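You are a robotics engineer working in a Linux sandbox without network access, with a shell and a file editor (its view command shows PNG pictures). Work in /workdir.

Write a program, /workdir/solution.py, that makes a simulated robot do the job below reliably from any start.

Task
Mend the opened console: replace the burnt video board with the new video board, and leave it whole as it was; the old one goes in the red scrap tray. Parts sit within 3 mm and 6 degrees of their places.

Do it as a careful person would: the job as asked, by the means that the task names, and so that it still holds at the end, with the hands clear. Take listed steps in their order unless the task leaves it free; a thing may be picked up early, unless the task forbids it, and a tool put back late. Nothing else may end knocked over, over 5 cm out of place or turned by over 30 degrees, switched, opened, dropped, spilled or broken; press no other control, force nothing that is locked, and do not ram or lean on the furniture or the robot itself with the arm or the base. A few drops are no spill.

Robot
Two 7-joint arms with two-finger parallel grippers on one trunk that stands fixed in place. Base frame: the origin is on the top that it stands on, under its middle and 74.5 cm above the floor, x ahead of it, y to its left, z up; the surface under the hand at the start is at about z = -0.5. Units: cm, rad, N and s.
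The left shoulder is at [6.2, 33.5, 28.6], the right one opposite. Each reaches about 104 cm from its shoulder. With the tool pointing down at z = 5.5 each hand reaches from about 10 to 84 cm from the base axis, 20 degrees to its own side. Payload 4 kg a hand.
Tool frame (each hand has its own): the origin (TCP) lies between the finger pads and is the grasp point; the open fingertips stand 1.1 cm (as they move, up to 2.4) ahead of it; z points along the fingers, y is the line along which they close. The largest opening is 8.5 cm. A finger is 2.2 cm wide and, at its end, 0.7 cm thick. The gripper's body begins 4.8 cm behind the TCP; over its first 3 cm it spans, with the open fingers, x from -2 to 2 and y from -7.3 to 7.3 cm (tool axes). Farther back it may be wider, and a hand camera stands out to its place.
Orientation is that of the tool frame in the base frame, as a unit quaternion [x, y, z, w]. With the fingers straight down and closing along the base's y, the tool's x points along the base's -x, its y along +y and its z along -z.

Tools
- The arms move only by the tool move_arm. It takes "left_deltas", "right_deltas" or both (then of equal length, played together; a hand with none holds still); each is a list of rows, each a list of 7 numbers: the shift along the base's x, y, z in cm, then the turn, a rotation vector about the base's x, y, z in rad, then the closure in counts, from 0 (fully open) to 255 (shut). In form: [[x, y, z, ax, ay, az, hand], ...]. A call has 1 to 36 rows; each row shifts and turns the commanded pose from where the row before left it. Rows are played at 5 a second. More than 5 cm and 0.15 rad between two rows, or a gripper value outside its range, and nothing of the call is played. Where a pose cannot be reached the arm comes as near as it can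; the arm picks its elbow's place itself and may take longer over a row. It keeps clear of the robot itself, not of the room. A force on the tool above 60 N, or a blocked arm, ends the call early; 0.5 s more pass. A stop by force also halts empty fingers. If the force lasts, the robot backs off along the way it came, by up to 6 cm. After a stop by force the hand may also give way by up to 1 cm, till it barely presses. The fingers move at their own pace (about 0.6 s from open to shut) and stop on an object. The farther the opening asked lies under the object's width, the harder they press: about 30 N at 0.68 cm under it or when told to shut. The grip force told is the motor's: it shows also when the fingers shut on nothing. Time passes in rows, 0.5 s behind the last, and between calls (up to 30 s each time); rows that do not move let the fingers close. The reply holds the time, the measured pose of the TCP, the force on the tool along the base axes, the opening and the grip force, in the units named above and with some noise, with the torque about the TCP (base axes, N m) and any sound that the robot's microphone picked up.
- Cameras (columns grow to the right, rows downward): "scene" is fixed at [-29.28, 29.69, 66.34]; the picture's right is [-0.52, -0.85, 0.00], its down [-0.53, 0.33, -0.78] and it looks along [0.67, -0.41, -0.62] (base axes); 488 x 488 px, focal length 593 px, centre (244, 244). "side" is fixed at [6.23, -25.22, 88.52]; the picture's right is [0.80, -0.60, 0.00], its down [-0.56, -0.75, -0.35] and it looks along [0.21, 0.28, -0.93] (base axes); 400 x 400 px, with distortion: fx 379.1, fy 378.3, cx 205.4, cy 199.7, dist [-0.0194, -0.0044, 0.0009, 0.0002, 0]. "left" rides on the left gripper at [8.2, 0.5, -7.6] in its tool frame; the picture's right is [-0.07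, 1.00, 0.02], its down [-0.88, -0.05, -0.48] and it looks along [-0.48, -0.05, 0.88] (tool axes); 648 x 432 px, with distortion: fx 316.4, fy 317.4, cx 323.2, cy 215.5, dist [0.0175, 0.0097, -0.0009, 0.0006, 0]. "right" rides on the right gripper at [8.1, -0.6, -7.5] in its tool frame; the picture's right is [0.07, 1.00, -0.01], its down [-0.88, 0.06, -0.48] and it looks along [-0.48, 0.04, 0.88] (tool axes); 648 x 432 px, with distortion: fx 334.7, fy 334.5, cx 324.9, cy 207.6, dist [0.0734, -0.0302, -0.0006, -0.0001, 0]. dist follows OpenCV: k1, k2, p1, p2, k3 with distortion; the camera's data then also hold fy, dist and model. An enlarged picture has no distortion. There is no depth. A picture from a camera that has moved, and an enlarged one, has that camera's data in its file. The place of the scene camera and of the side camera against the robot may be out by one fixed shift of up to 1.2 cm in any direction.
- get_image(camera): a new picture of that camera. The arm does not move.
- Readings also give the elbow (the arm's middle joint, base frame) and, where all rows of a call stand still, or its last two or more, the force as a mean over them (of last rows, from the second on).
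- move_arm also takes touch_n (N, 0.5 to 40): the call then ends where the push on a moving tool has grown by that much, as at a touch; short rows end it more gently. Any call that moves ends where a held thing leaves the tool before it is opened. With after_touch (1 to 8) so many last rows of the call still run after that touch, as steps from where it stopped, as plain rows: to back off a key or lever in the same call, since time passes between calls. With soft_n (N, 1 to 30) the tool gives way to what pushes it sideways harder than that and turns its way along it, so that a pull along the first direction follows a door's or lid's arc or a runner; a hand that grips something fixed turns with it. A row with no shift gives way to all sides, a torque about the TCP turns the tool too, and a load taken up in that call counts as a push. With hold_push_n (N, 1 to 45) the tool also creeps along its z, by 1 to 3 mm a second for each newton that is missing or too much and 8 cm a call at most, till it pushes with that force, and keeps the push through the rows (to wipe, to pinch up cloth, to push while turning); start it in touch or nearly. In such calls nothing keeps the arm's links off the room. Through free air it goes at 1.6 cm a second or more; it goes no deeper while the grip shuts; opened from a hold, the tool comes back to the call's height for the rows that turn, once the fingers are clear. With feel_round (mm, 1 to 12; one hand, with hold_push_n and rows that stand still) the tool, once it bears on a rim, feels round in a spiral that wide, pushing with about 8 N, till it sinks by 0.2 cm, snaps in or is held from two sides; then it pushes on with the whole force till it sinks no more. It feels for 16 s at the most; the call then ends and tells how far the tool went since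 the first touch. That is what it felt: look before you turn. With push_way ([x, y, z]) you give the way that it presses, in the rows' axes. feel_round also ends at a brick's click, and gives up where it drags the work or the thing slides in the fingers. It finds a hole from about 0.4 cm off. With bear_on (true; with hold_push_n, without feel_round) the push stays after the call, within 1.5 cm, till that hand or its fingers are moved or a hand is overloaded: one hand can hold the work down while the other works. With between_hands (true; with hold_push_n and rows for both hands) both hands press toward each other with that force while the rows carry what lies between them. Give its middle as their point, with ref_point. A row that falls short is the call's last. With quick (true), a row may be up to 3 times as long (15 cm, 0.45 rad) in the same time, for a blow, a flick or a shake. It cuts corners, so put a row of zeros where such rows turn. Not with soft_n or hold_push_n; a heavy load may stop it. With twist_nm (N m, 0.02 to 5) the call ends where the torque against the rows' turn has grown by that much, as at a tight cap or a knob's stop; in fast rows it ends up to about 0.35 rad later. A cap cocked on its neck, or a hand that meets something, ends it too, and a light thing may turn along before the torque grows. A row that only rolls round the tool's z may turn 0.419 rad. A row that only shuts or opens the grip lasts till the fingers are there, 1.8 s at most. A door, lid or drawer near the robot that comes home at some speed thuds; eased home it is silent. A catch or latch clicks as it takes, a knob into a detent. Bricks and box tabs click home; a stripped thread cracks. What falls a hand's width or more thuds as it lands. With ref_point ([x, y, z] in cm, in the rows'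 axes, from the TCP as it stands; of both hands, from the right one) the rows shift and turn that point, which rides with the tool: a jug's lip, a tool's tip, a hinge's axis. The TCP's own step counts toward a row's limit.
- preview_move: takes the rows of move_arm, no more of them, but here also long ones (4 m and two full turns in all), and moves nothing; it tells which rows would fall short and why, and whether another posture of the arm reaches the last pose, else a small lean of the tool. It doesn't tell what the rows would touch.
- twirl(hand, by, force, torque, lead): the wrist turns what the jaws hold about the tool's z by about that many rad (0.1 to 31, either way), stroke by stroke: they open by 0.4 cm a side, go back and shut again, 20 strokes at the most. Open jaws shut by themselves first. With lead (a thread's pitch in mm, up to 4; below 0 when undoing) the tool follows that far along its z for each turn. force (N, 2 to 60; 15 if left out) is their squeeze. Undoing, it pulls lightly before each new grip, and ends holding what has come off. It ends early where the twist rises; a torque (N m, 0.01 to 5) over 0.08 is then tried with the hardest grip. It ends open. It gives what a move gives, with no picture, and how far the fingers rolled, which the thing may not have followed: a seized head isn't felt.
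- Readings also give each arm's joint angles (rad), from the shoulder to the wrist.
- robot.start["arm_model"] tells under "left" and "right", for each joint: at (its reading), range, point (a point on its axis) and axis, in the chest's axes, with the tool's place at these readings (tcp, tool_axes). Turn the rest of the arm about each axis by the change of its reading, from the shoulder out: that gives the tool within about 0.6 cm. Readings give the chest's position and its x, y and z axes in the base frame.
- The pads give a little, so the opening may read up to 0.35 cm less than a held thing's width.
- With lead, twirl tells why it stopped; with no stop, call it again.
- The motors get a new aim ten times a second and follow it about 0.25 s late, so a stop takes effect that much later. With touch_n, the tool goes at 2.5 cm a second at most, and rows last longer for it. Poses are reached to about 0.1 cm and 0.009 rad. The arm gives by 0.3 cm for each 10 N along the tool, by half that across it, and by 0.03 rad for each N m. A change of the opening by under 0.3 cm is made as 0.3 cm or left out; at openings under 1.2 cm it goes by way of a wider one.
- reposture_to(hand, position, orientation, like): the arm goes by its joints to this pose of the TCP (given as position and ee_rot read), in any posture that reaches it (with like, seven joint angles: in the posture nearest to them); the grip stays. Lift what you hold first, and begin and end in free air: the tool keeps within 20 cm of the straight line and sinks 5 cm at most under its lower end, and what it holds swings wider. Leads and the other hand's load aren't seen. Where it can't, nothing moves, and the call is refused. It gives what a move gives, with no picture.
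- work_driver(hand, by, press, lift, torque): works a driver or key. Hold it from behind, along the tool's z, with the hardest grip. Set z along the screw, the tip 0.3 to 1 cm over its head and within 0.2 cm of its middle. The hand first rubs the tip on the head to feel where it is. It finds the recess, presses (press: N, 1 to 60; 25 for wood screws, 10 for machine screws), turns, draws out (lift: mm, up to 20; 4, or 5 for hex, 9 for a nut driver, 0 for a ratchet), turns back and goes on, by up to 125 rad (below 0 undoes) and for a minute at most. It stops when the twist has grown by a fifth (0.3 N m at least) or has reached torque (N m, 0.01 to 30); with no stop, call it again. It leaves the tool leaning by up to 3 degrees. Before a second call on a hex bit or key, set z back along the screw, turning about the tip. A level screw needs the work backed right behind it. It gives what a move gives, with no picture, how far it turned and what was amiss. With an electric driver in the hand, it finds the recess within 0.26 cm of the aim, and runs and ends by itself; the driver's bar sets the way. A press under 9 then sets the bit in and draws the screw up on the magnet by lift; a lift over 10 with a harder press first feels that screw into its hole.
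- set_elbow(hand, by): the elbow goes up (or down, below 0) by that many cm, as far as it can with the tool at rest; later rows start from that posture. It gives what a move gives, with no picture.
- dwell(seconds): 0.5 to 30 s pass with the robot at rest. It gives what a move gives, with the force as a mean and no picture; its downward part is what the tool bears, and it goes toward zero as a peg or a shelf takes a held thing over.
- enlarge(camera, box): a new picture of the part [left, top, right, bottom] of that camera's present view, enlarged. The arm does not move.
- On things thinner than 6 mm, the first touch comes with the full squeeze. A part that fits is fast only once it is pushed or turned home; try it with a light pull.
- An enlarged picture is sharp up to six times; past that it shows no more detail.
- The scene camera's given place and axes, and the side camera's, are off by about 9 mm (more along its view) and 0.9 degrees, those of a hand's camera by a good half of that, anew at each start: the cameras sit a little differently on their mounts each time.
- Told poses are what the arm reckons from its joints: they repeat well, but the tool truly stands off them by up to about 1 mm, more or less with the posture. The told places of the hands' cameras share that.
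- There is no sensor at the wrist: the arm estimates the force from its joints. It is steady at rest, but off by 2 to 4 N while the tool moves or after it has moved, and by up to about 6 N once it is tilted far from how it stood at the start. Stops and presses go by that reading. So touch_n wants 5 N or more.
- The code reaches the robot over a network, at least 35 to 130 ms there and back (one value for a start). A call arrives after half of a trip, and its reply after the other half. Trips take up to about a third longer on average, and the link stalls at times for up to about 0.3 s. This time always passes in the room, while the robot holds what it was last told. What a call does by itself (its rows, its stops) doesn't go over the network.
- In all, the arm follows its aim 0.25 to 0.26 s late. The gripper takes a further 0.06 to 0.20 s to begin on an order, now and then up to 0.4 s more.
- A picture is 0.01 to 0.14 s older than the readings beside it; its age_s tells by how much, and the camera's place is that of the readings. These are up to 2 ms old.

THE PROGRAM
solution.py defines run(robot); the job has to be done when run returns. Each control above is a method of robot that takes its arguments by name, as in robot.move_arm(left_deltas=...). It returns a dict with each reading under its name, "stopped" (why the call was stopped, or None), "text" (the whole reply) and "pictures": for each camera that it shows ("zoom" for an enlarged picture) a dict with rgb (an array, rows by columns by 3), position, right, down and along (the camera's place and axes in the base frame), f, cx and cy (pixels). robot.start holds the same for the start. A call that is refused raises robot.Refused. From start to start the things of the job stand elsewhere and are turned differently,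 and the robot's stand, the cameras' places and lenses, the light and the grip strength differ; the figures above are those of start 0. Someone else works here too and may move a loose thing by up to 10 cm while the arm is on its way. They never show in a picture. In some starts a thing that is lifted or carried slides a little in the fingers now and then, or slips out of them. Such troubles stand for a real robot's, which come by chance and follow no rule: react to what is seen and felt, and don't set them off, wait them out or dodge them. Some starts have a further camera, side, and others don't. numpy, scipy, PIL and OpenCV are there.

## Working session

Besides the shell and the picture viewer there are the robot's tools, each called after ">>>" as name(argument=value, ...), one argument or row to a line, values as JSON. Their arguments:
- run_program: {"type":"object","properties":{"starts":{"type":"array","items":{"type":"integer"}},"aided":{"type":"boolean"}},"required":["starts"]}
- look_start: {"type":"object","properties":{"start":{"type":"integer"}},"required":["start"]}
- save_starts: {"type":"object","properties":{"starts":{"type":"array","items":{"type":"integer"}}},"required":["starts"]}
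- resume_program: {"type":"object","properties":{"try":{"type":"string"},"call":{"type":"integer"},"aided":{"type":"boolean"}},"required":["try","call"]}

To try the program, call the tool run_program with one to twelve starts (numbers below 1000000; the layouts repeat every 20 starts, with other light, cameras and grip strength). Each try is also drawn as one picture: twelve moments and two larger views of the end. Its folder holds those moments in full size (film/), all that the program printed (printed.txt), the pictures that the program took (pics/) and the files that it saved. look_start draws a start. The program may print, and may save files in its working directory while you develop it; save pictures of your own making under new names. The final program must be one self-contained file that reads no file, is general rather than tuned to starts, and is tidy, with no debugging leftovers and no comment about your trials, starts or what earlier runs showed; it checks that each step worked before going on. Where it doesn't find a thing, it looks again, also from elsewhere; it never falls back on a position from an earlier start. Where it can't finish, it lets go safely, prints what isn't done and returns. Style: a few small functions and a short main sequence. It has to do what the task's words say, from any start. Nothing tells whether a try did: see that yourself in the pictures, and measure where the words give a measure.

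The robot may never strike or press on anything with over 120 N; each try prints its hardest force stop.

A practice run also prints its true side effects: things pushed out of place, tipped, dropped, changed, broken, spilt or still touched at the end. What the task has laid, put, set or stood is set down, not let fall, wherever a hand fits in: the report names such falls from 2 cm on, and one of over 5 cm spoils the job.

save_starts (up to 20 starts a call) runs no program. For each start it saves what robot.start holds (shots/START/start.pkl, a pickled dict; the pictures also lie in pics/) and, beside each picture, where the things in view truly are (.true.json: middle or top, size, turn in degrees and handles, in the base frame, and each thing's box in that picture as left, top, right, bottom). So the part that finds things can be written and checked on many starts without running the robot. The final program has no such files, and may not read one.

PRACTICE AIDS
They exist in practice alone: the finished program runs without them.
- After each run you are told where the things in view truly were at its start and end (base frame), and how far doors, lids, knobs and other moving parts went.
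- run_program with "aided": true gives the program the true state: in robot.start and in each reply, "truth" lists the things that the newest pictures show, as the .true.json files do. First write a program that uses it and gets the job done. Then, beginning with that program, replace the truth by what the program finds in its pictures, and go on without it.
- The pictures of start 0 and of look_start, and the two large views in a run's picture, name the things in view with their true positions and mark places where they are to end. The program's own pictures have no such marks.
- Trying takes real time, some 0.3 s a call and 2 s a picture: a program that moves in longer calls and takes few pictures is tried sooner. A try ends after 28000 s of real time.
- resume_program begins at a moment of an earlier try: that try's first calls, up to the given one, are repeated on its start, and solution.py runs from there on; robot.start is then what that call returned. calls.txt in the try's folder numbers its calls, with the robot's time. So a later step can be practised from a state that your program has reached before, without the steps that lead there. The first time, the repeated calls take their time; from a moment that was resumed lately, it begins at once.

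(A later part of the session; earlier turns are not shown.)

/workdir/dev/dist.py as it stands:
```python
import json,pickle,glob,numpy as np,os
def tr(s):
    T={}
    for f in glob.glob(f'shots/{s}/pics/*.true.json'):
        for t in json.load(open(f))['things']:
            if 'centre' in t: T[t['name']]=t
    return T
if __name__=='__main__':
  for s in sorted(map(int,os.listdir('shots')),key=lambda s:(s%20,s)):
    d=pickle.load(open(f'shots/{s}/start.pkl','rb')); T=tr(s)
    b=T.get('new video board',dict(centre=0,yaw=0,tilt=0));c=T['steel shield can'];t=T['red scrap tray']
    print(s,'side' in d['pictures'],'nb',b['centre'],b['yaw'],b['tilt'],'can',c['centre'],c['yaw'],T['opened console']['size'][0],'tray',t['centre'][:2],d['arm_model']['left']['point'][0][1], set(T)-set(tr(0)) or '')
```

```bash
cd /workdir && cat src/e_job.py; cat dev/debug.py dev/build.sh dev/lg.sh dev/ed.py
```

```text
# ---------------------------------------------------------------- the bench

class Bench:
    """The two hands and what is known of the things."""

    def __init__(self, robot):
        self.robot = robot
        pictures = robot.start["pictures"]
        self.fixed_cameras = [name for name in ("scene", "side") if name in pictures]
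        self.mat = Mat([Picture(pictures[name]) for name in self.fixed_cameras])
        self.hands = left, right = Hand(robot, "left", self.mat), Hand(robot, "right", self.mat)
        left.other, right.other = right, left
        for hand in self.hands:
            self.mat.extend(hand.picture(pictures[hand.side]))
        self.console = Thing("console", CONSOLE)
        self.tray = Thing("scrap tray", TRAY)
        self.socket = Part("socket", SOCKET, 0)
        self.burnt = Board("burnt board", BURNT_BOARD, SOCKET_TOP)
        self.new = Board("new board", NEW_BOARD, SOCKET_TOP)
        self.can = Can("shield can", CAN, 0)
        self.seated = [self.socket, self.burnt, self.can]

    def learn_mat(self, picture):
        self.mat.extend(picture)
        if not len(self.mat.outline):
            raise Trouble("the job mat is not in view")
        for hand in self.hands:
            hand.bound_room()
        return picture

    def ground(self, point):
        """The point of the mat or of the main board under a point."""
        console = self.console
        inside = console.pose is not None and console.shape.covers(console.pose, point).any()
        return np.r_[point[:2], console.pose[2, 3] if inside else self.mat.height]

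    def handy(self, point):
        """The hand that is at work, or else the one that reaches a point more easily."""
        return min(self.hands, key=lambda hand: (not hand.load, norm(point - hand.shoulder)))

    def settle_console(self, part):
        """Take the console's pose from a part that sits in it."""
        position = part.pose[:3, 3] - part.seat(np.eye(4))[:3, 3]
        self.console.pose = level(position, heading(part.pose))
        for other in self.seated:
            other.pose = other.seat(self.console.pose)


# ---------------------------------------------------------------- looking for things

def look_at(bench, hand, point, distance):
    """Point the hand's camera at a point. A hand with a load stays low."""
    if hand.load:
        carry(bench, hand, hand.best_view(point, 17))
    else:
        hand.travel(hand.best_view(point, distance))
        hand.open()


def overviews(bench):
    """Pictures of the mat: from where the cameras are, then from all over it."""
    for camera in bench.fixed_cameras:
        yield bench.learn_mat(Picture(bench.robot.get_image(camera=camera)["pictures"][camera]))
    for hand in bench.hands:
        yield bench.learn_mat(hand.look())
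    seen = []
    while unseen := [spot for spot in bench.mat.spots(6) if all(norm(spot - old) > 14 for old in seen)]:
        seen.append(min(unseen, key=lambda spot: norm(spot - bench.mat.middle)))
        hand = bench.handy(seen[-1])
        with suppress(Trouble):
            look_at(bench, hand, seen[-1], 32)
        yield bench.learn_mat(hand.look())


def leads(bench, thing):
    """Points where a thing may be: where it was last, then where its colours show."""
    tried = [bench.tray.middle] if thing is bench.new else []

    def allowed(points):
        free = bench.mat.holds(points)
        if thing is not bench.console:
            free &= ~bench.console.shape.covers(bench.console.pose, points).any(-1)
        for point in tried:
            free &= norm(points - point, axis=-1) > 4
        return free

    if thing.pose is not None:
        yield thing.middle
    for picture in overviews(bench):
        score, pose = match_colours(thing.shape, picture, bench.mat.middle, 42, HEADINGS[::2], allowed)[0]
        if score > 0.3:
            yield place(pose, thing.shape.middle)
            if isinstance(thing, Part):
                tried.append(place(pose, thing.shape.middle))


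def find(bench, thing):
    for point in leads(bench, thing):
        last_seen = thing.pose
        ground = bench.ground(point) if isinstance(thing, Part) else np.r_[point[:2], bench.mat.height]
        hand = bench.handy(point)
        try:
            look_at(bench, hand, ground, 16 + 1.2 * thing.shape.radius)
            thing.spot(hand, ground, 5)
            return hand
        except Trouble:
            thing.pose = last_seen
    raise Trouble(f"the {thing.name} is nowhere to be seen")


def calibrate(bench, hand):
    """Look at the can from several sides to learn its size and how the camera really sits."""
    top = place(bench.console.pose, CAN_VENTS.mean(0))
    tours = [[hand.viewpoint(top, distance, yaw + way * swing, pitch) for distance, swing, pitch
              in ((27, 0, 0.1), (16, 0, 0.4), (13, 0.5, -0.1), (15, 1.5, 0))]
             for yaw in circle(16) for way in (-1, 1)]
    guess, views = bench.console.pose, []
    for pose in choose(tours, lambda tour: hand.room(tour) - hand.effort(tour[0])):
        hand.travel(frame(guess[:3, 3] - bench.console.pose[:3, 3]) @ pose, bench.mat.height + 8)
        picture = hand.zoom(bench.can, place(guess, CAN_VENTS.mean(0)), 3 if views else 5)
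        views.append((picture, *vents_like(picture, guess)))
        seen = fit_vents(picture, guess, 1.0)
        sight = seen[:3, 3] - picture.eye
        guess = level(seen[:3, 3] + sight * (guess[2, 3] - seen[2, 3]) / sight[2], heading(seen))
    hand.camera_error, bench.can.pose, scale = fit_camera(views, guess)
    bench.settle_console(bench.can)
    return scale


def survey(bench):
    hand = find(bench, bench.console)
    bench.learn_mat(hand.look())
    scale = np.mean([calibrate(bench, hand), calibrate(bench, hand.other)])
    for thing in (bench.console, bench.new, *bench.seated):
        thing.shape = thing.shape.scaled(scale)
    bench.mat.height = bench.console.pose[2, 3] - CASE_DEPTH * scale


def find_seat(bench):
    """Find the console anew, and in it the uppermost part."""
    known, part = bench.console.pose, bench.seated[-1]
    hand = find(bench, bench.console)
    part.pose = part.seat(known if close(known, bench.console.pose, 1.5, 0.12) else bench.console.pose)
    look_at(bench, hand, part.pose[:3, 3], 17)
    with suppress(Trouble):
        part.measure(hand)
    bench.settle_console(part)


def free_place(bench, hand):
    """A pose on the bare mat, near the seat, with room for a part and the fingers."""
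    front = bench.console.pose @ shift(0, -7, bench.mat.height - bench.console.pose[2, 3])
    look_at(bench, hand, front[:3, 3], 26)
    grid = square_grid(front, 100, 0.25)
    colours, shown = bench.learn_mat(hand.look()).colours_at(grid)
    bare = cv2.medianBlur(((colours["mat"] > 0.3) & shown).astype(np.uint8), 3)
    free = cv2.erode(bare, np.ones((25, 39)), borderValue=0) > 0
    places = [level(spot, heading(front)) for spot in grid[::3, ::3][free[::3, ::3]]]
    return choose(places, lambda pose: (max(hand.room([pose @ grip]) for grip in grips(bench.can))
                                        - 0.1 * norm(pose[:3, 3] - front[:3, 3])))


# ---------------------------------------------------------------- handling parts

def hold_console_down(bench, hand):
    """Press shut fingers on bare main board beside the seat, leaning away from the other hand."""
    spot = bench.console.pose @ frame(bench.console.shape.scale * np.array([5.5, 3.2, 0]))
    puller = hand.other.balls([hand.other.pose, shift(z=2) @ hand.other.pose])
    poses = [spot @ shift(z=1.4) @ turn(z=way) @ turn(y=lean) @ turn(z=roll) @ DOWN @ shift(z=-fingertip(0))
             for lean in (0.5, 0.6, 0.7) for way in (0, 0.3, 0.6, 0.9) for roll in circle(16)]
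    pose = choose(poses, lambda pose: min(hand.room([pose]) + 1, gap(hand.balls([pose]), puller) + 2))
    hand.open(0)
    hand.travel(frame(-6 * pose[:3, 2] * (2, 2, 1)) @ pose, crowded=True)
    hand.glide(pose @ shift(z=-2))
    hand.move(pose, step=1.0)
    if not hand.lift(-1.8, step=0.15, touch_n=TOUCH):
        raise Trouble("the fingers did not meet the console")
    hand.move(hand.pose, rest=8, hold_push_n=30, push_way=[0, 0, -1], bear_on=True)


def let_console_go(hand):
    hand.lift(3.0, step=0.5, rest=0)
    hand.glide(frame(-6 * hand.pose[:3, 2] * (2, 2, 1)) @ hand.pose)


def take_hold(hand, part, grip):
    hand.travel(part.pose @ shift(z=3.5) @ grip)
    hand.open(part.length * part.shape.scale + part.leeway)
    part.measure(hand)
    hand.move(part.pose @ shift(z=1.6) @ grip, step=1.0)
    hand.move(part.pose @ grip, step=0.3, touch_n=TOUCH)
    if not close(hand.pose, part.pose @ grip, 0.4, 0.1):
        raise Trouble(f"the fingers met something beside the {part.name}")
    hand.grasp(part)


def pull_out(bench, hand):
    """Pull the held part off its seat while the other hand holds the console down."""
    part = hand.load
    bench.settle_console(part)
    hold_console_down(bench, hand.other)
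    try:
        hand.clicked = False
        hand.strain(1)
        free = shift(z=1.8) @ part.seat(bench.console.pose) @ hand.grip
        if hand.move(raised(hand.pose, free[2, 3]), step=0.2, touch_n=TOUCH + 2):
            raise Trouble(f"the {part.name} does not come off")
        bench.seated.remove(part)
    finally:
        let_console_go(hand.other)


def pick_up(bench, part, hands, goal=None):
    """Take a part with the hand and grip that suit it both here and at its goal."""
    if part not in bench.seated:
        find(bench, part)
    poses = [part.pose, part.pose @ shift(z=3.5)] + ([] if goal is None else [goal])
    options = [(hand, grip, 0.5 * rank) for hand in hands for rank, grip in enumerate(grips(part))]
    hand, grip, _ = choose(options, lambda option: (
        option[0].room([pose @ option[1] for pose in poses]) - option[2]
        - 0.01 * norm(option[0].pose[:3, 3] - part.middle)))
    take_hold(hand, part, grip)
    if part in bench.seated:
        pull_out(bench, hand)
    else:
        hand.lift(1.6, step=0.4)
    hand.look_at_load()
    return hand


def carry(bench, hand, target):
    """Take the load over a pose of the tool, just high enough to clear what is on the way."""
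    console = bench.console
    hang = place(inv(hand.grip), hand.load.shape.corners)[:, 2].max()

    def height(way):
        tops = console.shape.high[console.shape.covers(console.pose, way, 3).any(0), 2]
        return console.pose[2, 3] + tops.max(initial=1.2) + 0.8 + hang

    way = np.linspace(hand.pose[:3, 3], target[:3, 3], 30)
    hand.travel(raised(target, height(way[-1:])), height(way))


def set_down(bench, hand):
    """Lower the load until it stands, and let go."""
    part = hand.load

    def clearance():
        return place(part.pose, part.shape.corners)[:, 2].min() - bench.mat.height

    if not hand.lift(-clearance() - 1, step=0.2, touch_n=TOUCH):
        raise Trouble(f"the {part.name} met nothing to stand on")
    if clearance() > 1.1:
        hand.look_at_load()
    if clearance() > 1.1:
        raise Trouble(f"something is in the way under the {part.name}")
    hand.release()


def line_up(bench, hand):
    """Bring the load right over its seat, by looks at both."""
    part, below = hand.load, bench.seated[-1]
    carry(bench, hand, part.seat(bench.console.pose) @ hand.grip @ shift(x=-2.3))
    below.measure(hand)
    bench.settle_console(below)
    above = shift(z=1.0) @ part.seat(bench.console.pose)
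    hand.look_at_load()
    hand.move(raised(above, part.pose[2, 3]) @ hand.grip, step=1.0)
    for _ in range(4):
        hand.move(above @ hand.grip, step=0.5)
        hand.look_at_load()
        if close(part.pose, above, 0.1, 0.03):
            break


def enter_seat(bench, hand):
    """Lower the load between the guides of its seat."""
    part = hand.load
    for _ in range(3):
        line_up(bench, hand)
        hand.move(shift(z=-0.5) @ part.seat(bench.console.pose) @ hand.grip, step=0.1, touch_n=TOUCH)
        hand.look_at_load()
        if close(part.pose, part.seat(bench.console.pose), 0.5, 0.1):
            return
        if hand.lift(1.0, step=0.2, touch_n=TOUCH):
            break
    raise Trouble(f"the {part.name} does not enter its seat")


def press_on_top(hand, part):
    """Press a part home with the tips of the shut fingers."""
    top = part.shape.scale * np.array(part.grip_point) * (1, 1, 0) + part.shape.high[:, 2].max() * UP
    hand.open(0)
    hand.move(level(place(part.pose, top) + (fingertip(0) + 0.6) * UP, heading(hand.pose)) @ DOWN, step=1.0)
    hand.lift(-1.4, step=0.15, touch_n=TOUCH)
    hand.strain(-1)
    hand.lift(2.5, step=1.0)
    hand.open()


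# ---------------------------------------------------------------- the steps

def puller(bench):
    """The hand on the tray's side of the console pulls; the other has room to hold it down."""
    return min(bench.hands, key=lambda hand: place(inv(bench.console.pose), hand.shoulder)[0])


def take_off_can(bench):
    goal = free_place(bench, puller(bench))
    hand = pick_up(bench, bench.can, [puller(bench)], goal)
    carry(bench, hand, goal @ hand.grip)
    set_down(bench, hand)


def is_scrapped(bench):
    find(bench, bench.tray)
    if bench.burnt in bench.seated:
        return False
    find(bench, bench.burnt)
    return bench.tray.shape.covers(bench.tray.pose, bench.burnt.middle, -1.5).all()


def carry_over_tray(bench, hand):
    for _ in range(3):
        aim = bench.tray.middle
        poses = [hand.over(aim + 2 * UP, roll) for roll in circle(24)]
        carry(bench, hand, choose(poses, lambda pose: hand.room([pose]) - hand.effort(pose)))
        try:
            bench.tray.spot(hand, bench.ground(aim), 5)
        except Trouble:
            find(bench, bench.tray)
        if norm(bench.tray.middle - aim) < 1.2:
            return
    raise Trouble("the scrap tray is not under the hand")


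def scrap_burnt_board(bench):
    if is_scrapped(bench):
        return
    hand = pick_up(bench, bench.burnt, [puller(bench)])
    carry_over_tray(bench, hand)
    set_down(bench, hand)
    if not is_scrapped(bench):
        raise Trouble("the burnt board is not in the tray")


def fit(bench, part):
    hand = pick_up(bench, part, bench.hands, part.seat(bench.console.pose))
    hand.clicked = False
    enter_seat(bench, hand)
    bench.seated.append(part)
    hand.strain(-1)
    hand.release()
    if not hand.clicked:
        part.measure(hand)
        press_on_top(hand, part)
    part.measure(hand)
    if not (hand.clicked and close(part.pose, part.seat(bench.console.pose), 0.3, 0.08)):
        raise Trouble(f"the {part.name} has not clicked into its seat")


def empty_hands(bench):
    """Put down or let go whatever is held, and lift the hands clear."""
    for hand in bench.hands:
        if hand.load in bench.seated:
            hand.release()
        elif hand.load:
            carry(bench, hand, free_place(bench, hand) @ hand.grip)
            set_down(bench, hand)
        hand.move(raised(hand.pose, bench.mat.height + 16))


def attempt(bench, step):
    """Run a step; after trouble, start it afresh a few times."""
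    for number in range(2):
        try:
            if number:
                empty_hands(bench)
                if step is not survey:
                    find_seat(bench)
            step(bench)
            return True
        except Trouble as trouble:
            print(f"Trouble: {trouble}.")
    return False


def run(robot):
    bench = Bench(robot)
    steps = [("find the console", survey),
             ("take the shield can off", take_off_can),
             ("put the burnt board in the scrap tray", scrap_burnt_board),
             ("fit the new board", lambda bench: fit(bench, bench.new)),
             ("put the shield can back", lambda bench: fit(bench, bench.can))]
    while steps and attempt(bench, steps[0][1]):
        steps.pop(0)
    with suppress(Trouble):
        empty_hands(bench)
    print("Not done: " + "; ".join(name for name, _ in steps) if steps else "The console is mended.")


# ======== development log
import pickle as _pk, time as _tm, sys as _sys
np.set_printoptions(suppress=True, linewidth=170, precision=2)
_S = dict(n=0, t=0, truth={}, pic=None, k=0, depth=0)
_LOG = open('log.txt', 'w')
def _log(*a): print('%3d %5.1f' % (_S['n'], _S['t']), ' ' * _S['depth'], *a, file=_LOG, flush=True)
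def _ps(p): return 'None' if p is None else '[%.2f %.2f %.2f] y%.1f t%.1f' % (*p[:3, 3], np.degrees(heading(p)), np.degrees(tilt(p)))
class _Robot:
    def __init__(s, r): s._r = r; s.start = r.start; s.Refused = r.Refused
    def __getattr__(s, name):
        def f(**kw):
            _S['n'] += 1
            try: d = getattr(s._r, name)(**kw)
            except s.Refused as e: _log(name, 'REFUSED', e, kw); raise
            _S['t'] = d.get('time_s', _S['t'])
            for t in d.get('truth') or []:
                if 'centre' in t: _S['truth'][t['name']] = t
            if name in ('move_arm', 'reposture_to'):
                side = kw.get('hand') or ('left' if 'left_deltas' in kw else 'right')
                extra = [l for l in d['text'].split('\n') if l and not l.startswith(('left_', 'right_', 'chest', 'time_s', 'left joints', 'right joints', 'stopped'))]
                q = np.array(d[side + '_joint angles'])
                _log(name[:4], side[0], np.sum(kw[side + '_deltas'], 0)[:3] if name == 'move_arm' else 'dq %.2f' % abs(q - kw['like']).max(), '->', d[side + '_position'], 'F', d[side + '_force'], 'w', d[side + '_width'], 'q357', q[[2, 4, 6]], (d['stopped'] or '')[:150], *extra)
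            return d
        return f
_NAMES = {'shield can': 'steel shield can', 'new board': 'new video board', 'burnt board': 'burnt video board', 'scrap tray': 'red scrap tray', 'console': 'opened console'}
def _wrap_look(cls, m):
    g = cls.__dict__[m]
    def f(self, hand, *a, **k):
        before = self.pose; err = None; _S['shares'] = []; n0 = len(_S.setdefault('pics', []))
        try: return g(self, hand, *a, **k)
        except Trouble as e: err = e; raise
        finally:
            t = _S['truth'].get(_NAMES.get(self.name))
            _log(m.upper(), self.name, _ps(before), '=>', err or _ps(self.pose), np.array(_S['shares']), *(['TRUE d', self.middle - t['centre'], 'y', t['yaw'], 't', t.get('tilt')] if t and self.pose is not None else []))
            if _S['pics'][n0:]:
                p = _S['pics'][n0]
                _pk.dump(dict(name=self.name, scale=self.shape.scale, before=before, after=self.pose, args=[x for x in a if not isinstance(x, Thing)], err=str(err), truth=t, pose=p.pose, focal=p.focal, centre=p.centre,
                              jpg=cv2.imencode('.jpg', p.rgb[..., ::-1], [cv2.IMWRITE_JPEG_QUALITY, 97, cv2.IMWRITE_JPEG_SAMPLING_FACTOR, cv2.IMWRITE_JPEG_SAMPLING_FACTOR_444])[1], screens=[(s.boxes, s.scale, q) for s, q in p.screens], held=hand.load is self, hand=hand.pose), open('%03d_%s_%s.pkl' % (p.n, m, self.name.split()[0]), 'wb'))
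    setattr(cls, m, f)
for _c in (Thing, Part, Board, Can):
    for _m in ('spot', 'measure'):
        if _m in _c.__dict__ and (_c, _m) != (Part, 'spot'): _wrap_look(_c, _m)
def _pic(self, *a, _g=Hand.picture, **k):
    p = _g(self, *a, **k); p.n = _S['n']; _S.setdefault('pics', []).append(p); return p
Hand.picture = _pic
def fit_edges(*a, _g=fit_edges, **k):
    r = _g(*a, **k); _S.setdefault('shares', []).append(r[0]); return r
def match_colours(*a, _g=match_colours, **k):
    r = _g(*a, **k); _log('match', a[0].colours[0], 'reach', a[3], '%.2f' % r[0][0], _ps(r[0][1])); return r
def fit_camera(*a, _g=fit_camera):
    r = _g(*a); _log('CAMERA', r[0][:3, 3], _ps(r[1]), '%.4f' % r[2], _S['truth'].get('steel shield can')); return r
def _trace(name):
    g = globals()[name]
    def f(*a, **k):
        _log('>', name, *[x.name if isinstance(x, Thing) else x.side for x in a if isinstance(x, (Thing, Hand))]); _S['depth'] += 1
        try: return g(*a, **k)
        except Trouble as e: _log('TROUBLE in', name, e); raise
        finally: _S['depth'] -= 1
    globals()[name] = f
for _n in 'find calibrate find_seat free_place hold_console_down take_hold pull_out pick_up carry set_down line_up press_on_top enter_seat take_off_can scrap_burnt_board fit empty_hands turn_upright'.split():
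    if _n in globals(): _trace(_n)
def choose(options, room, _g=choose):
    t = _tm.process_time()
    try: r = _g(options, room)
    except Trouble: _log('choose FAILED', _sys._getframe(1).f_code.co_name, len(options), max([room(o) for o in options], default=None)); raise
    _log('choose', _sys._getframe(1).f_code.co_name, len(options), 'room %.1f' % room(r), '%.1fs' % (_tm.process_time() - t)); return r
def run(robot, _g=run):
    t = _tm.time(); _g(_Robot(robot)); print('calls', _S['n'], 'real %.0f s' % (_tm.time() - t), 'cpu %.0f' % _tm.process_time())
cd /workdir; cat src/[a-z]_*.py > solution.py; [ "$1" = clean ] || cat dev/debug.py $@ >> solution.py; python -m py_compile solution.py; python -m pyflakes solution.py 2>/dev/null | head; wc -l src/*.py | tail -1
# compact log: lg.sh run [pattern to start from]
sed -n "/${2:-.}/,\$p" /workdir/runs/$1/log.txt | sed 's/ q357 \[[^]]*\]//; s/stopped in row \([0-9]*\) ([a-z]* hand): the force on the tool changed.*/TOUCH \1 /; s/  */ /g' | cut -c1-${W:-200}
import re
class F:
    def __init__(s,k): import glob; s.f=glob.glob(f'/workdir/src/{k}_*.py')[0]; s.s=open(s.f).read()
    def __enter__(s): return s
    def __exit__(s,*a):
        if a[0] is None: open(s.f,'w').write(s.s)
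    def rep(s,a,b):
        assert s.s.count(a)==1,(s.s.count(a),a); s.s=s.s.replace(a,b)
    def fn(s,name,new,nth=0):
        m=list(re.finditer(r'^( *)(def|class) '+name+r'\b',s.s,re.M))[nth]; ind=len(m.group(1))
        L=s.s[m.start():].split('\n'); k=1
        while k<len(L) and (not L[k].strip() or len(L[k])-len(L[k].lstrip())>ind): k+=1
        while not L[k-1].strip(): k-=1
        rest='\n'.join(L[k:])
        s.s=s.s[:m.start()]+(new.strip('\n')+'\n'+rest if new.strip() else rest.lstrip('\n'))
```

```bash
cd /workdir && cat dev/common.py dev/v.py; sh dev/lg.sh 014_start2 "> fit" | grep -v "repo \|choose" | head -150
```

```text
import sys,glob,pickle,time,os,json
sys.path.insert(0,'/workdir/dev')
exec(''.join(open(f).read() for f in sorted(glob.glob('/workdir/src/[a-z]_*.py'))))
np.set_printoptions(suppress=True,linewidth=170,precision=3)
from dist import tr
def TT(s):
    T=tr(s%20); T.update(tr(s)); return T
def draw(pic,shape,pose,col=(255,0,255),im=None):
    im=pic.rgb[...,::-1].copy() if im is None else im
    p,_=shape.edges(place(inv(pose),pic.eye)); w=place(pose,p); ok=pic.shows(w)&(shape.first_hit(pose,pic.eye,w)[1]>.985)
    for u in pic.project(w[ok]): cv2.circle(im,tuple(np.round(u*16).astype(int)),16,col,-1,cv2.LINE_AA,4)
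    return im
def sheet(ims,cols,out='/tmp/a.png',size=(648,432)):
    ims=[cv2.resize(i,size,interpolation=cv2.INTER_AREA) for i in ims]; ims+=[0*ims[0]]*(-len(ims)%cols)
    cv2.imwrite(out,np.vstack([np.hstack(ims[i:i+cols]) for i in range(0,len(ims),cols)]))
def ps(p): return '[%.2f %.2f %.2f] yaw %.1f tilt %.1f'%(*p[:3,3],np.degrees(heading(p)),np.degrees(np.arccos(min(1,p[2,2]))))
SH={'new board':NEW_BOARD,'burnt board':BURNT_BOARD,'socket':SOCKET,'shield can':CAN,'scrap tray':TRAY,'console':CONSOLE}
def rec(f):
    d=pickle.load(open(f,'rb')); p=Picture.__new__(Picture); p.rgb=np.ascontiguousarray(cv2.imdecode(d['jpg'],1)[...,::-1]); p.pose,p.focal,p.centre=d['pose'],d['focal'],d['centre']
    p.screens=[(Shape(b,(),s),q) for b,s,q in d['screens']]; d['pic']=p; d['shape']=SH[d['name']].scaled(d['scale']); d['file']=f
    return d
def label(im,t): cv2.putText(im,t,(3,16),0,.55,(0,255,255),1,cv2.LINE_AA); return im
exec(open('/workdir/dev/common.py').read())
ims=[]
for f in sys.argv[2:]:
    d=rec(f); q=d['after'] if d['after'] is not None else shift(z=-999)
    ims.append(label(draw(d['pic'],d['shape'],q),f[5:-4]+' '+d['err'][:20]))
c=int(sys.argv[1]); sheet(ims,c,size=(648,432) if c<3 else (1296//c,864//c))
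152 207.5 > fit new board
152 207.5 > pick_up new board
152 207.5 > find new board
153 207.5 match blue reach 42 0.92 [38.67 -20.81 -0.33] y-120.0 t0.0
159 215.2 move r [0.04 0. 0.02] -> [38.59, -20.6, 9.34] F [-0.2, -0.4, -1.0] w 0.0 
160 217.2 move r [0. 0. 0.] -> [38.54, -20.55, 9.32] F [0.0, -0.6, -0.9] w 8.53 
161 217.2 match blue reach 5 0.99 [37.15 -20.43 -0.33] y-120.0 t0.0
161 217.2 SPOT new board None => [37.15 -20.43 -0.33] y-120.0 t0.0 [] TRUE d [-0.25 0.07 -0.56] y -119.0 t 17
162 217.2 MEASURE new board [37.15 -20.43 -0.33] y-120.0 t0.0 => [37.26 -20.32 0.30] y-119.4 t17.3 [0.51 0.51 0.96] TRUE d [0.04 0.08 0.04] y -119.0 t 17
162 217.2 > take_hold right new board
166 222.1 move r [-0.03 0.01 0.01] -> [39.41, -21.49, 6.21] F [-0.6, -0.1, -0.8] w 8.53 
167 223.9 move r [0. 0. 0.] -> [39.46, -21.55, 6.23] F [-0.5, -0.1, -0.9] w 4.2 
168 223.9 MEASURE new board [37.26 -20.32 0.30] y-119.4 t17.3 => [37.30 -20.36 0.33] y-119.3 t17.3 [0.95] TRUE d [0.08 0.05 0.07] y -119.0 t 17
169 225.1 move r [-0.44 0.25 -1.8 ] -> [39.0, -21.29, 4.44] F [0.1, 0.3, -0.1] w 4.2 
170 227.1 move r [-0.4 0.21 -1.54] -> [38.57, -21.02, 2.86] F [-0.2, -0.2, 0.1] w 4.2 
171 228.8 move r [0. 0. 0.] -> [38.6, -21.06, 2.88] F [0.1, -0.6, -0.1] w 3.2 
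172 230.5 move r [0. 0. 1.6] -> [38.54, -21.03, 4.42] F [-0.1, -0.8, -0.2] w 3.2 
173 230.5 MEASURE new board [37.24 -20.33 1.87] y-119.3 t17.3 => [37.27 -20.29 1.87] y-118.8 t17.3 [0.93] TRUE d [0.05 0.01 0.12] y -119.0 t 17
173 230.5 > enter_seat right
173 230.5 > line_up right
173 230.5 > carry right
177 235.8 move r [ 0.04 -0.04 0.05] -> [29.79, -6.58, 6.83] F [-1.3, 1.0, -1.0] w 3.2 
178 235.8 MEASURE socket [31.45 -6.45 1.46] y-87.8 t0.0 => [31.48 -6.41 1.55] y-87.8 t0.0 [0.94]
179 235.8 match blue reach 1.5 0.89 [29.17 -6.57 3.96] y-88.1 t0.4
179 235.8 MEASURE new board [29.17 -6.57 3.96] y-88.1 t0.4 => [29.24 -6.58 4.02] y-90.7 t3.1 [0.79 0.79 0.8 0.8 0.71 0.82] TRUE d [ 0.13 -0.02 0.19] y -89.0 t 1
180 237.5 move r [ 2.28 0.35 -0.01] -> [32.11, -6.23, 6.84] F [-2.0, 1.2, -0.5] w 3.2 
181 238.9 move r [-0.04 -0. -1.19] -> [32.12, -6.21, 5.64] F [-1.2, 1.2, -1.2] w 3.2 
182 238.9 match blue reach 1.5 0.90 [31.54 -6.40 2.84] y-87.7 t0.2
182 238.9 MEASURE new board [31.54 -6.40 2.84] y-87.7 t0.2 => [31.55 -6.40 2.88] y-87.7 t0.2 [0.74 0.74 0.74 0.74 0.74 0.57 0.48 0.54 0.5 0.72 0.52 0.44 0.47] TRUE d [ 0.15 -0. 0.15] y -86.0 t 3
183 241.4 move r [-0.07 -0.01 -1.53] -> [32.19, -6.19, 5.27] F [-0.7, 1.1, -0.3] w 3.2 TOUCH 7 
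184 241.4 match blue reach 1.5 0.90 [31.62 -6.39 2.51] y-88.0 t0.3
184 241.4 MEASURE new board [31.62 -6.39 2.51] y-88.0 t0.3 => [31.62 -6.36 2.53] y-83.7 t5.7 [0.77 0.78 0.77 0.77 0.6 0.79 0.55 0.73 0.39 0.55 0.45 0.46 0.43] TRUE d [0.11 0.11 0.2 ] y -86.0 t 3
185 243.9 move r [0. 0. 1.] -> [32.08, -6.23, 6.29] F [-1.3, 0.2, -0.5] w 3.2 
185 243.9 > line_up right
185 243.9 > carry right
189 247.6 move r [ 0.01 0.01 -0.01] -> [29.77, -6.57, 6.86] F [-0.3, 0.1, -1.1] w 3.2 
190 247.6 MEASURE socket [31.48 -6.41 1.55] y-87.8 t0.0 => [31.47 -6.43 1.54] y-87.8 t0.0 [0.93]
191 247.6 MEASURE new board [29.18 -6.43 4.12] y-87.7 t0.1 => [29.14 -6.43 4.03] y-87.5 t0.1 [0.81] TRUE d [0.14 0.07 0.11] y -90.0 t 3
192 249.2 move r [ 2.33 -0. 0. ] -> [32.17, -6.55, 6.87] F [-0.8, 0.8, -1.3] w 3.2 
193 250.5 move r [-0.07 -0.02 -1.2 ] -> [32.09, -6.56, 5.7] F [-0.7, 0.2, 0.5] w 3.2 
194 250.5 match blue reach 1.5 0.86 [31.46 -6.41 2.87] y-87.9 t0.1
194 250.5 MEASURE new board [31.46 -6.41 2.87] y-87.9 t0.1 => [31.47 -6.40 2.86] y-88.3 t0.9 [0.76 0.76 0.79 0.79 0.79 0.68 0.59 0.62 0.55 0.58 0.51 0.45 0.47] TRUE d [0.08 0.09 0.13] y -90.0 t 3
195 252.8 move r [-0.03 0.01 -1.5 ] -> [32.09, -6.57, 5.53] F [-0.9, -0.1, 0.2] w 3.2 TOUCH 6 
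196 252.8 MEASURE new board [31.48 -6.44 2.68] y-88.3 t0.4 => [31.45 -6.45 2.72] y-88.3 t0.4 [0.81] TRUE d [0.05 0.05 0.19] y -90.0 t 2
197 254.8 move r [0. 0. 1.] -> [32.04, -6.59, 6.5] F [-1.2, 0.0, -0.2] w 3.2 
197 254.8 > line_up right
197 254.8 > carry right
201 258.4 move r [-0.01 -0.01 -0.02] -> [29.85, -6.57, 6.9] F [-0.6, 0.5, 0.2] w 3.2 
202 258.4 MEASURE socket [31.47 -6.43 1.54] y-87.8 t0.0 => [31.48 -6.44 1.53] y-87.8 t0.0 [0.94]
203 258.4 MEASURE new board [29.22 -6.46 4.09] y-87.6 t0.2 => [29.23 -6.46 4.06] y-87.5 t0.2 [0.81] TRUE d [0.13 0.04 0.13] y -89.0 t 2
204 260.0 move r [2.24 0.02 0. ] -> [32.07, -6.51, 6.88] F [-1.1, 0.4, -0.8] w 3.2 
205 261.3 move r [ 0.02 -0.04 -1.21] -> [32.08, -6.53, 5.69] F [-0.6, -0.1, -0.3] w 3.2 
206 261.3 match blue reach 1.5 0.88 [31.46 -6.41 2.85] y-87.9 t0.2
206 261.3 MEASURE new board [31.46 -6.41 2.85] y-87.9 t0.2 => [31.51 -6.37 2.93] y-87.9 t0.1 [0.74 0.74 0.74 0.74 0.75 0.47 0.44 0.65 0.52 0.74 0.57 0.41 0.42] TRUE d [0.11 0.13 0.2 ] y -90.0 t 2
207 262.8 move r [-0.03 -0.06 -0.09] -> [32.02, -6.67, 5.59] F [0.5, 0.7, -0.5] w 3.2 
208 262.8 MEASURE new board [31.47 -6.53 2.83] y-87.9 t0.4 => [31.46 -6.54 2.79] y-88.0 t0.4 [0.81] TRUE d [0.15 0.07 0.16] y -90.0 t 2
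209 263.8 move r [0.03 0.09 0.04] -> [32.08, -6.5, 5.59] F [-0.3, 0.7, -0.9] w 3.2 
210 263.8 match blue reach 1.5 0.87 [31.50 -6.35 2.80] y-87.5 t0.1
210 263.8 MEASURE new board [31.50 -6.35 2.80] y-87.5 t0.1 => [31.47 -6.39 2.75] y-87.5 t0.1 [0.76 0.71 0.74 0.74 0.72 0.57 0.53 0.52 0.48 0.73 0.52 0.44 0.53] TRUE d [0.07 0.11 0.12] y -89.0 t 2
211 265.3 move r [ 0.01 -0.05 0.09] -> [32.14, -6.6, 5.7] F [-0.1, 0.7, -1.4] w 3.2 
212 265.3 match blue reach 1.5 0.89 [31.53 -6.48 2.85] y-87.9 t0.2
212 265.3 MEASURE new board [31.53 -6.48 2.85] y-87.9 t0.2 => [31.56 -6.47 2.90] y-89.9 t2.4 [0.78 0.75 0.8 0.8 0.79 0.75 0.64 0.52 0.45 0.78 0.56 0.42 0.44] TRUE d [0.16 0. 0.17] y -90.0 t 2
213 267.5 move r [-0.09 0.17 -1.56] -> [32.1, -6.52, 5.49] F [-0.6, -0.3, -1.0] w 3.2 TOUCH 6 
214 267.5 match blue reach 1.5 0.92 [31.51 -6.42 2.69] y-89.6 t1.8
214 267.5 MEASURE new board [31.51 -6.42 2.69] y-89.6 t1.8 => [31.51 -6.45 2.71] y-89.5 t1.8 [0.78 0.78 0.77 0.77 0.78 0.51 0.46 0.61 0.48 0.76 0.54 0.45 0.4 ] TRUE d [0.12 0.03 0.18] y -89.0 t 2
215 270.0 move r [0. 0. 1.] -> [32.11, -6.53, 6.55] F [-0.2, 0.8, -1.0] w 3.2 
215 270.0 TROUBLE in enter_seat the new board does not enter its seat
215 270.0 TROUBLE in fit the new board does not enter its seat
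215 270.0 > empty_hands
216 271.3 move l [0. 0. 6.2] -> [37.74, 20.42, 15.68] F [1.1, -0.3, -1.6] w 8.53 
216 271.3 > free_place right
216 271.3 > carry right
219 274.4 move r [ 0.03 -0.04 -0.03] -> [23.38, -6.96, 7.21] F [-0.3, 0.7, -0.5] w 3.2 
220 274.4 > carry right
223 278.3 move r [-0. -0. 0.05] -> [24.48, 1.79, 6.38] F [-1.0, -0.2, -0.9] w 3.2 
223 278.3 > set_down right
224 283.0 move r [ 0. 0. -4.92] -> [24.42, 1.83, 2.78] F [-1.2, 0.3, 1.0] w 3.2 TOUCH 20 
225 284.7 move r [0. 0. 0.] -> [24.43, 1.84, 2.77] F [-1.0, 0.8, 0.2] w 4.25 
226 286.3 move r [-0.01 0.02 3. ] -> [24.49, 1.88, 5.79] F [-0.7, 1.1, -1.1] w 4.25 
227 287.8 move r [0. 0. 9.88] -> [24.47, 1.82, 15.71] F [-0.9, 1.0, -0.6] w 4.25 
227 287.8 > find_seat
227 287.8 > find console
231 292.9 move r [-0.05 0.05 0. ] -> [43.09, -3.21, 23.43] F [-1.3, -0.3, -1.1] w 4.25 
232 294.6 move r [0. 0. 0.] -> [43.09, -3.21, 23.43] F [-1.3, -0.4, -1.0] w 8.53 
233 294.6 match green reach 5 0.59 [30.56 -6.22 1.38] y-90.0 t0.0
233 294.6 SPOT console [31.48 -6.44 1.53] y-87.8 t0.0 => [30.56 -6.22 1.38] y-90.0 t0.0 [] TRUE d [-0.62 0. -0.07] y -88.0 t 0
238 300.9 move r [-0.01 -0.05 0.04] -> [30.52, -5.78, 9.15] F [-0.2, 0.2, -0.2] w 8.53 
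239 300.9 MEASURE socket [31.48 -6.44 1.53] y-87.8 t0.0 => [31.46 -6.41 1.52] y-87.8 t0.0 [0.91]
239 300.9 > fit new board
239 300.9 > pick_up new board
239 300.9 > find new board
243 306.2 move r [0.01 0.07 0.03] -> [34.28, -23.38, 13.67] F [-0.4, 0.9, -0.6] w 8.53 
248 312.4 move l [0.02 0.01 0.02] -> [23.97, 1.95, 9.52] F [0.6, 1.0, -0.9] w 8.53 
249 312.4 match blue reach 5 1.08 [23.85 1.79 -0.33] y-90.0 t0.0
249 312.4 SPOT new board [23.85 1.79 -0.01] y-87.5 t0.1 => [23.85 1.79 -0.33] y-90.0 t0.0 [] TRUE d [ 0.05 -0.01 -0.16] y -88.0 t 0
250 312.4 MEASURE new board [23.85 1.79 -0.33] y-90.0 t0.0 => [23.76 1.79 -0.28] y-87.5 t0.0 [0.98] TRUE d [-0.04 -0.01 -0.11] y -88.0 t 0
250 312.4 > take_hold left new board
254 316.6 move l [ 0.04 -0.01 0.06] -> [24.39, 1.81, 6.21] F [1.6, 0.6, -0.8] w 8.53 
255 318.3 move l [0. 0. 0.] -> [24.43, 1.77, 6.11] F [0.0, 0.4, -0.7] w 4.15 
256 318.3 match blue reach 1.5 -0.62 [24.94 0.04 1.07] y-73.5 t37.2
256 318.3 MEASURE new board [23.76 1.79 -0.28] y-87.5 t0.0 => the new board is not where it was expected [0. 0. 0. 0.01 0.01 0.01 0.01 0.01 0.01 0.06 0.06 0.01 0.01] TRUE d [ 0.16 -7.31 -0.11] y -82.0
256 318.3 TROUBLE in take_hold the new board is not where it was expected
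256 318.3 TROUBLE in pick_up the new board is not where it was expected
256 318.3 TROUBLE in fit the new board is not where it was expected
256 318.3 > empty_hands
257 320.4 move l [0. 0. 9.56] -> [24.45, 1.79, 15.75] F [0.6, -0.3, -0.3] w 4.2 
258 321.4 move r [0. 0. 2.] -> [34.28, -23.39, 15.71] F [-1.0, 1.4, -1.3] w 8.53 
```

```bash
cd /workdir && ls runs/014_start2/*.pkl | tail -40 | tr '\n' ' '; python dev/v.py 2 runs/014_start2/{173,178,179,182,194,206}_*.pkl
```

```text
runs/014_start2/007_spot_console.pkl runs/014_start2/066_measure_shield.pkl runs/014_start2/089_measure_shield.pkl runs/014_start2/104_spot_scrap.pkl runs/014_start2/111_measure_burnt.pkl runs/014_start2/132_measure_burnt.pkl runs/014_start2/139_spot_scrap.pkl runs/014_start2/147_spot_scrap.pkl runs/014_start2/151_spot_burnt.pkl runs/014_start2/152_measure_burnt.pkl runs/014_start2/161_spot_new.pkl runs/014_start2/162_measure_new.pkl runs/014_start2/168_measure_new.pkl runs/014_start2/173_measure_new.pkl runs/014_start2/178_measure_socket.pkl runs/014_start2/179_measure_new.pkl runs/014_start2/182_measure_new.pkl runs/014_start2/184_measure_new.pkl runs/014_start2/190_measure_socket.pkl runs/014_start2/191_measure_new.pkl runs/014_start2/194_measure_new.pkl runs/014_start2/196_measure_new.pkl runs/014_start2/202_measure_socket.pkl runs/014_start2/203_measure_new.pkl runs/014_start2/206_measure_new.pkl runs/014_start2/208_measure_new.pkl runs/014_start2/210_measure_new.pkl runs/014_start2/212_measure_new.pkl runs/014_start2/214_measure_new.pkl runs/014_start2/233_spot_console.pkl runs/014_start2/239_measure_socket.pkl runs/014_start2/249_spot_new.pkl runs/014_start2/250_measure_new.pkl runs/014_start2/256_measure_new.pkl 
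```

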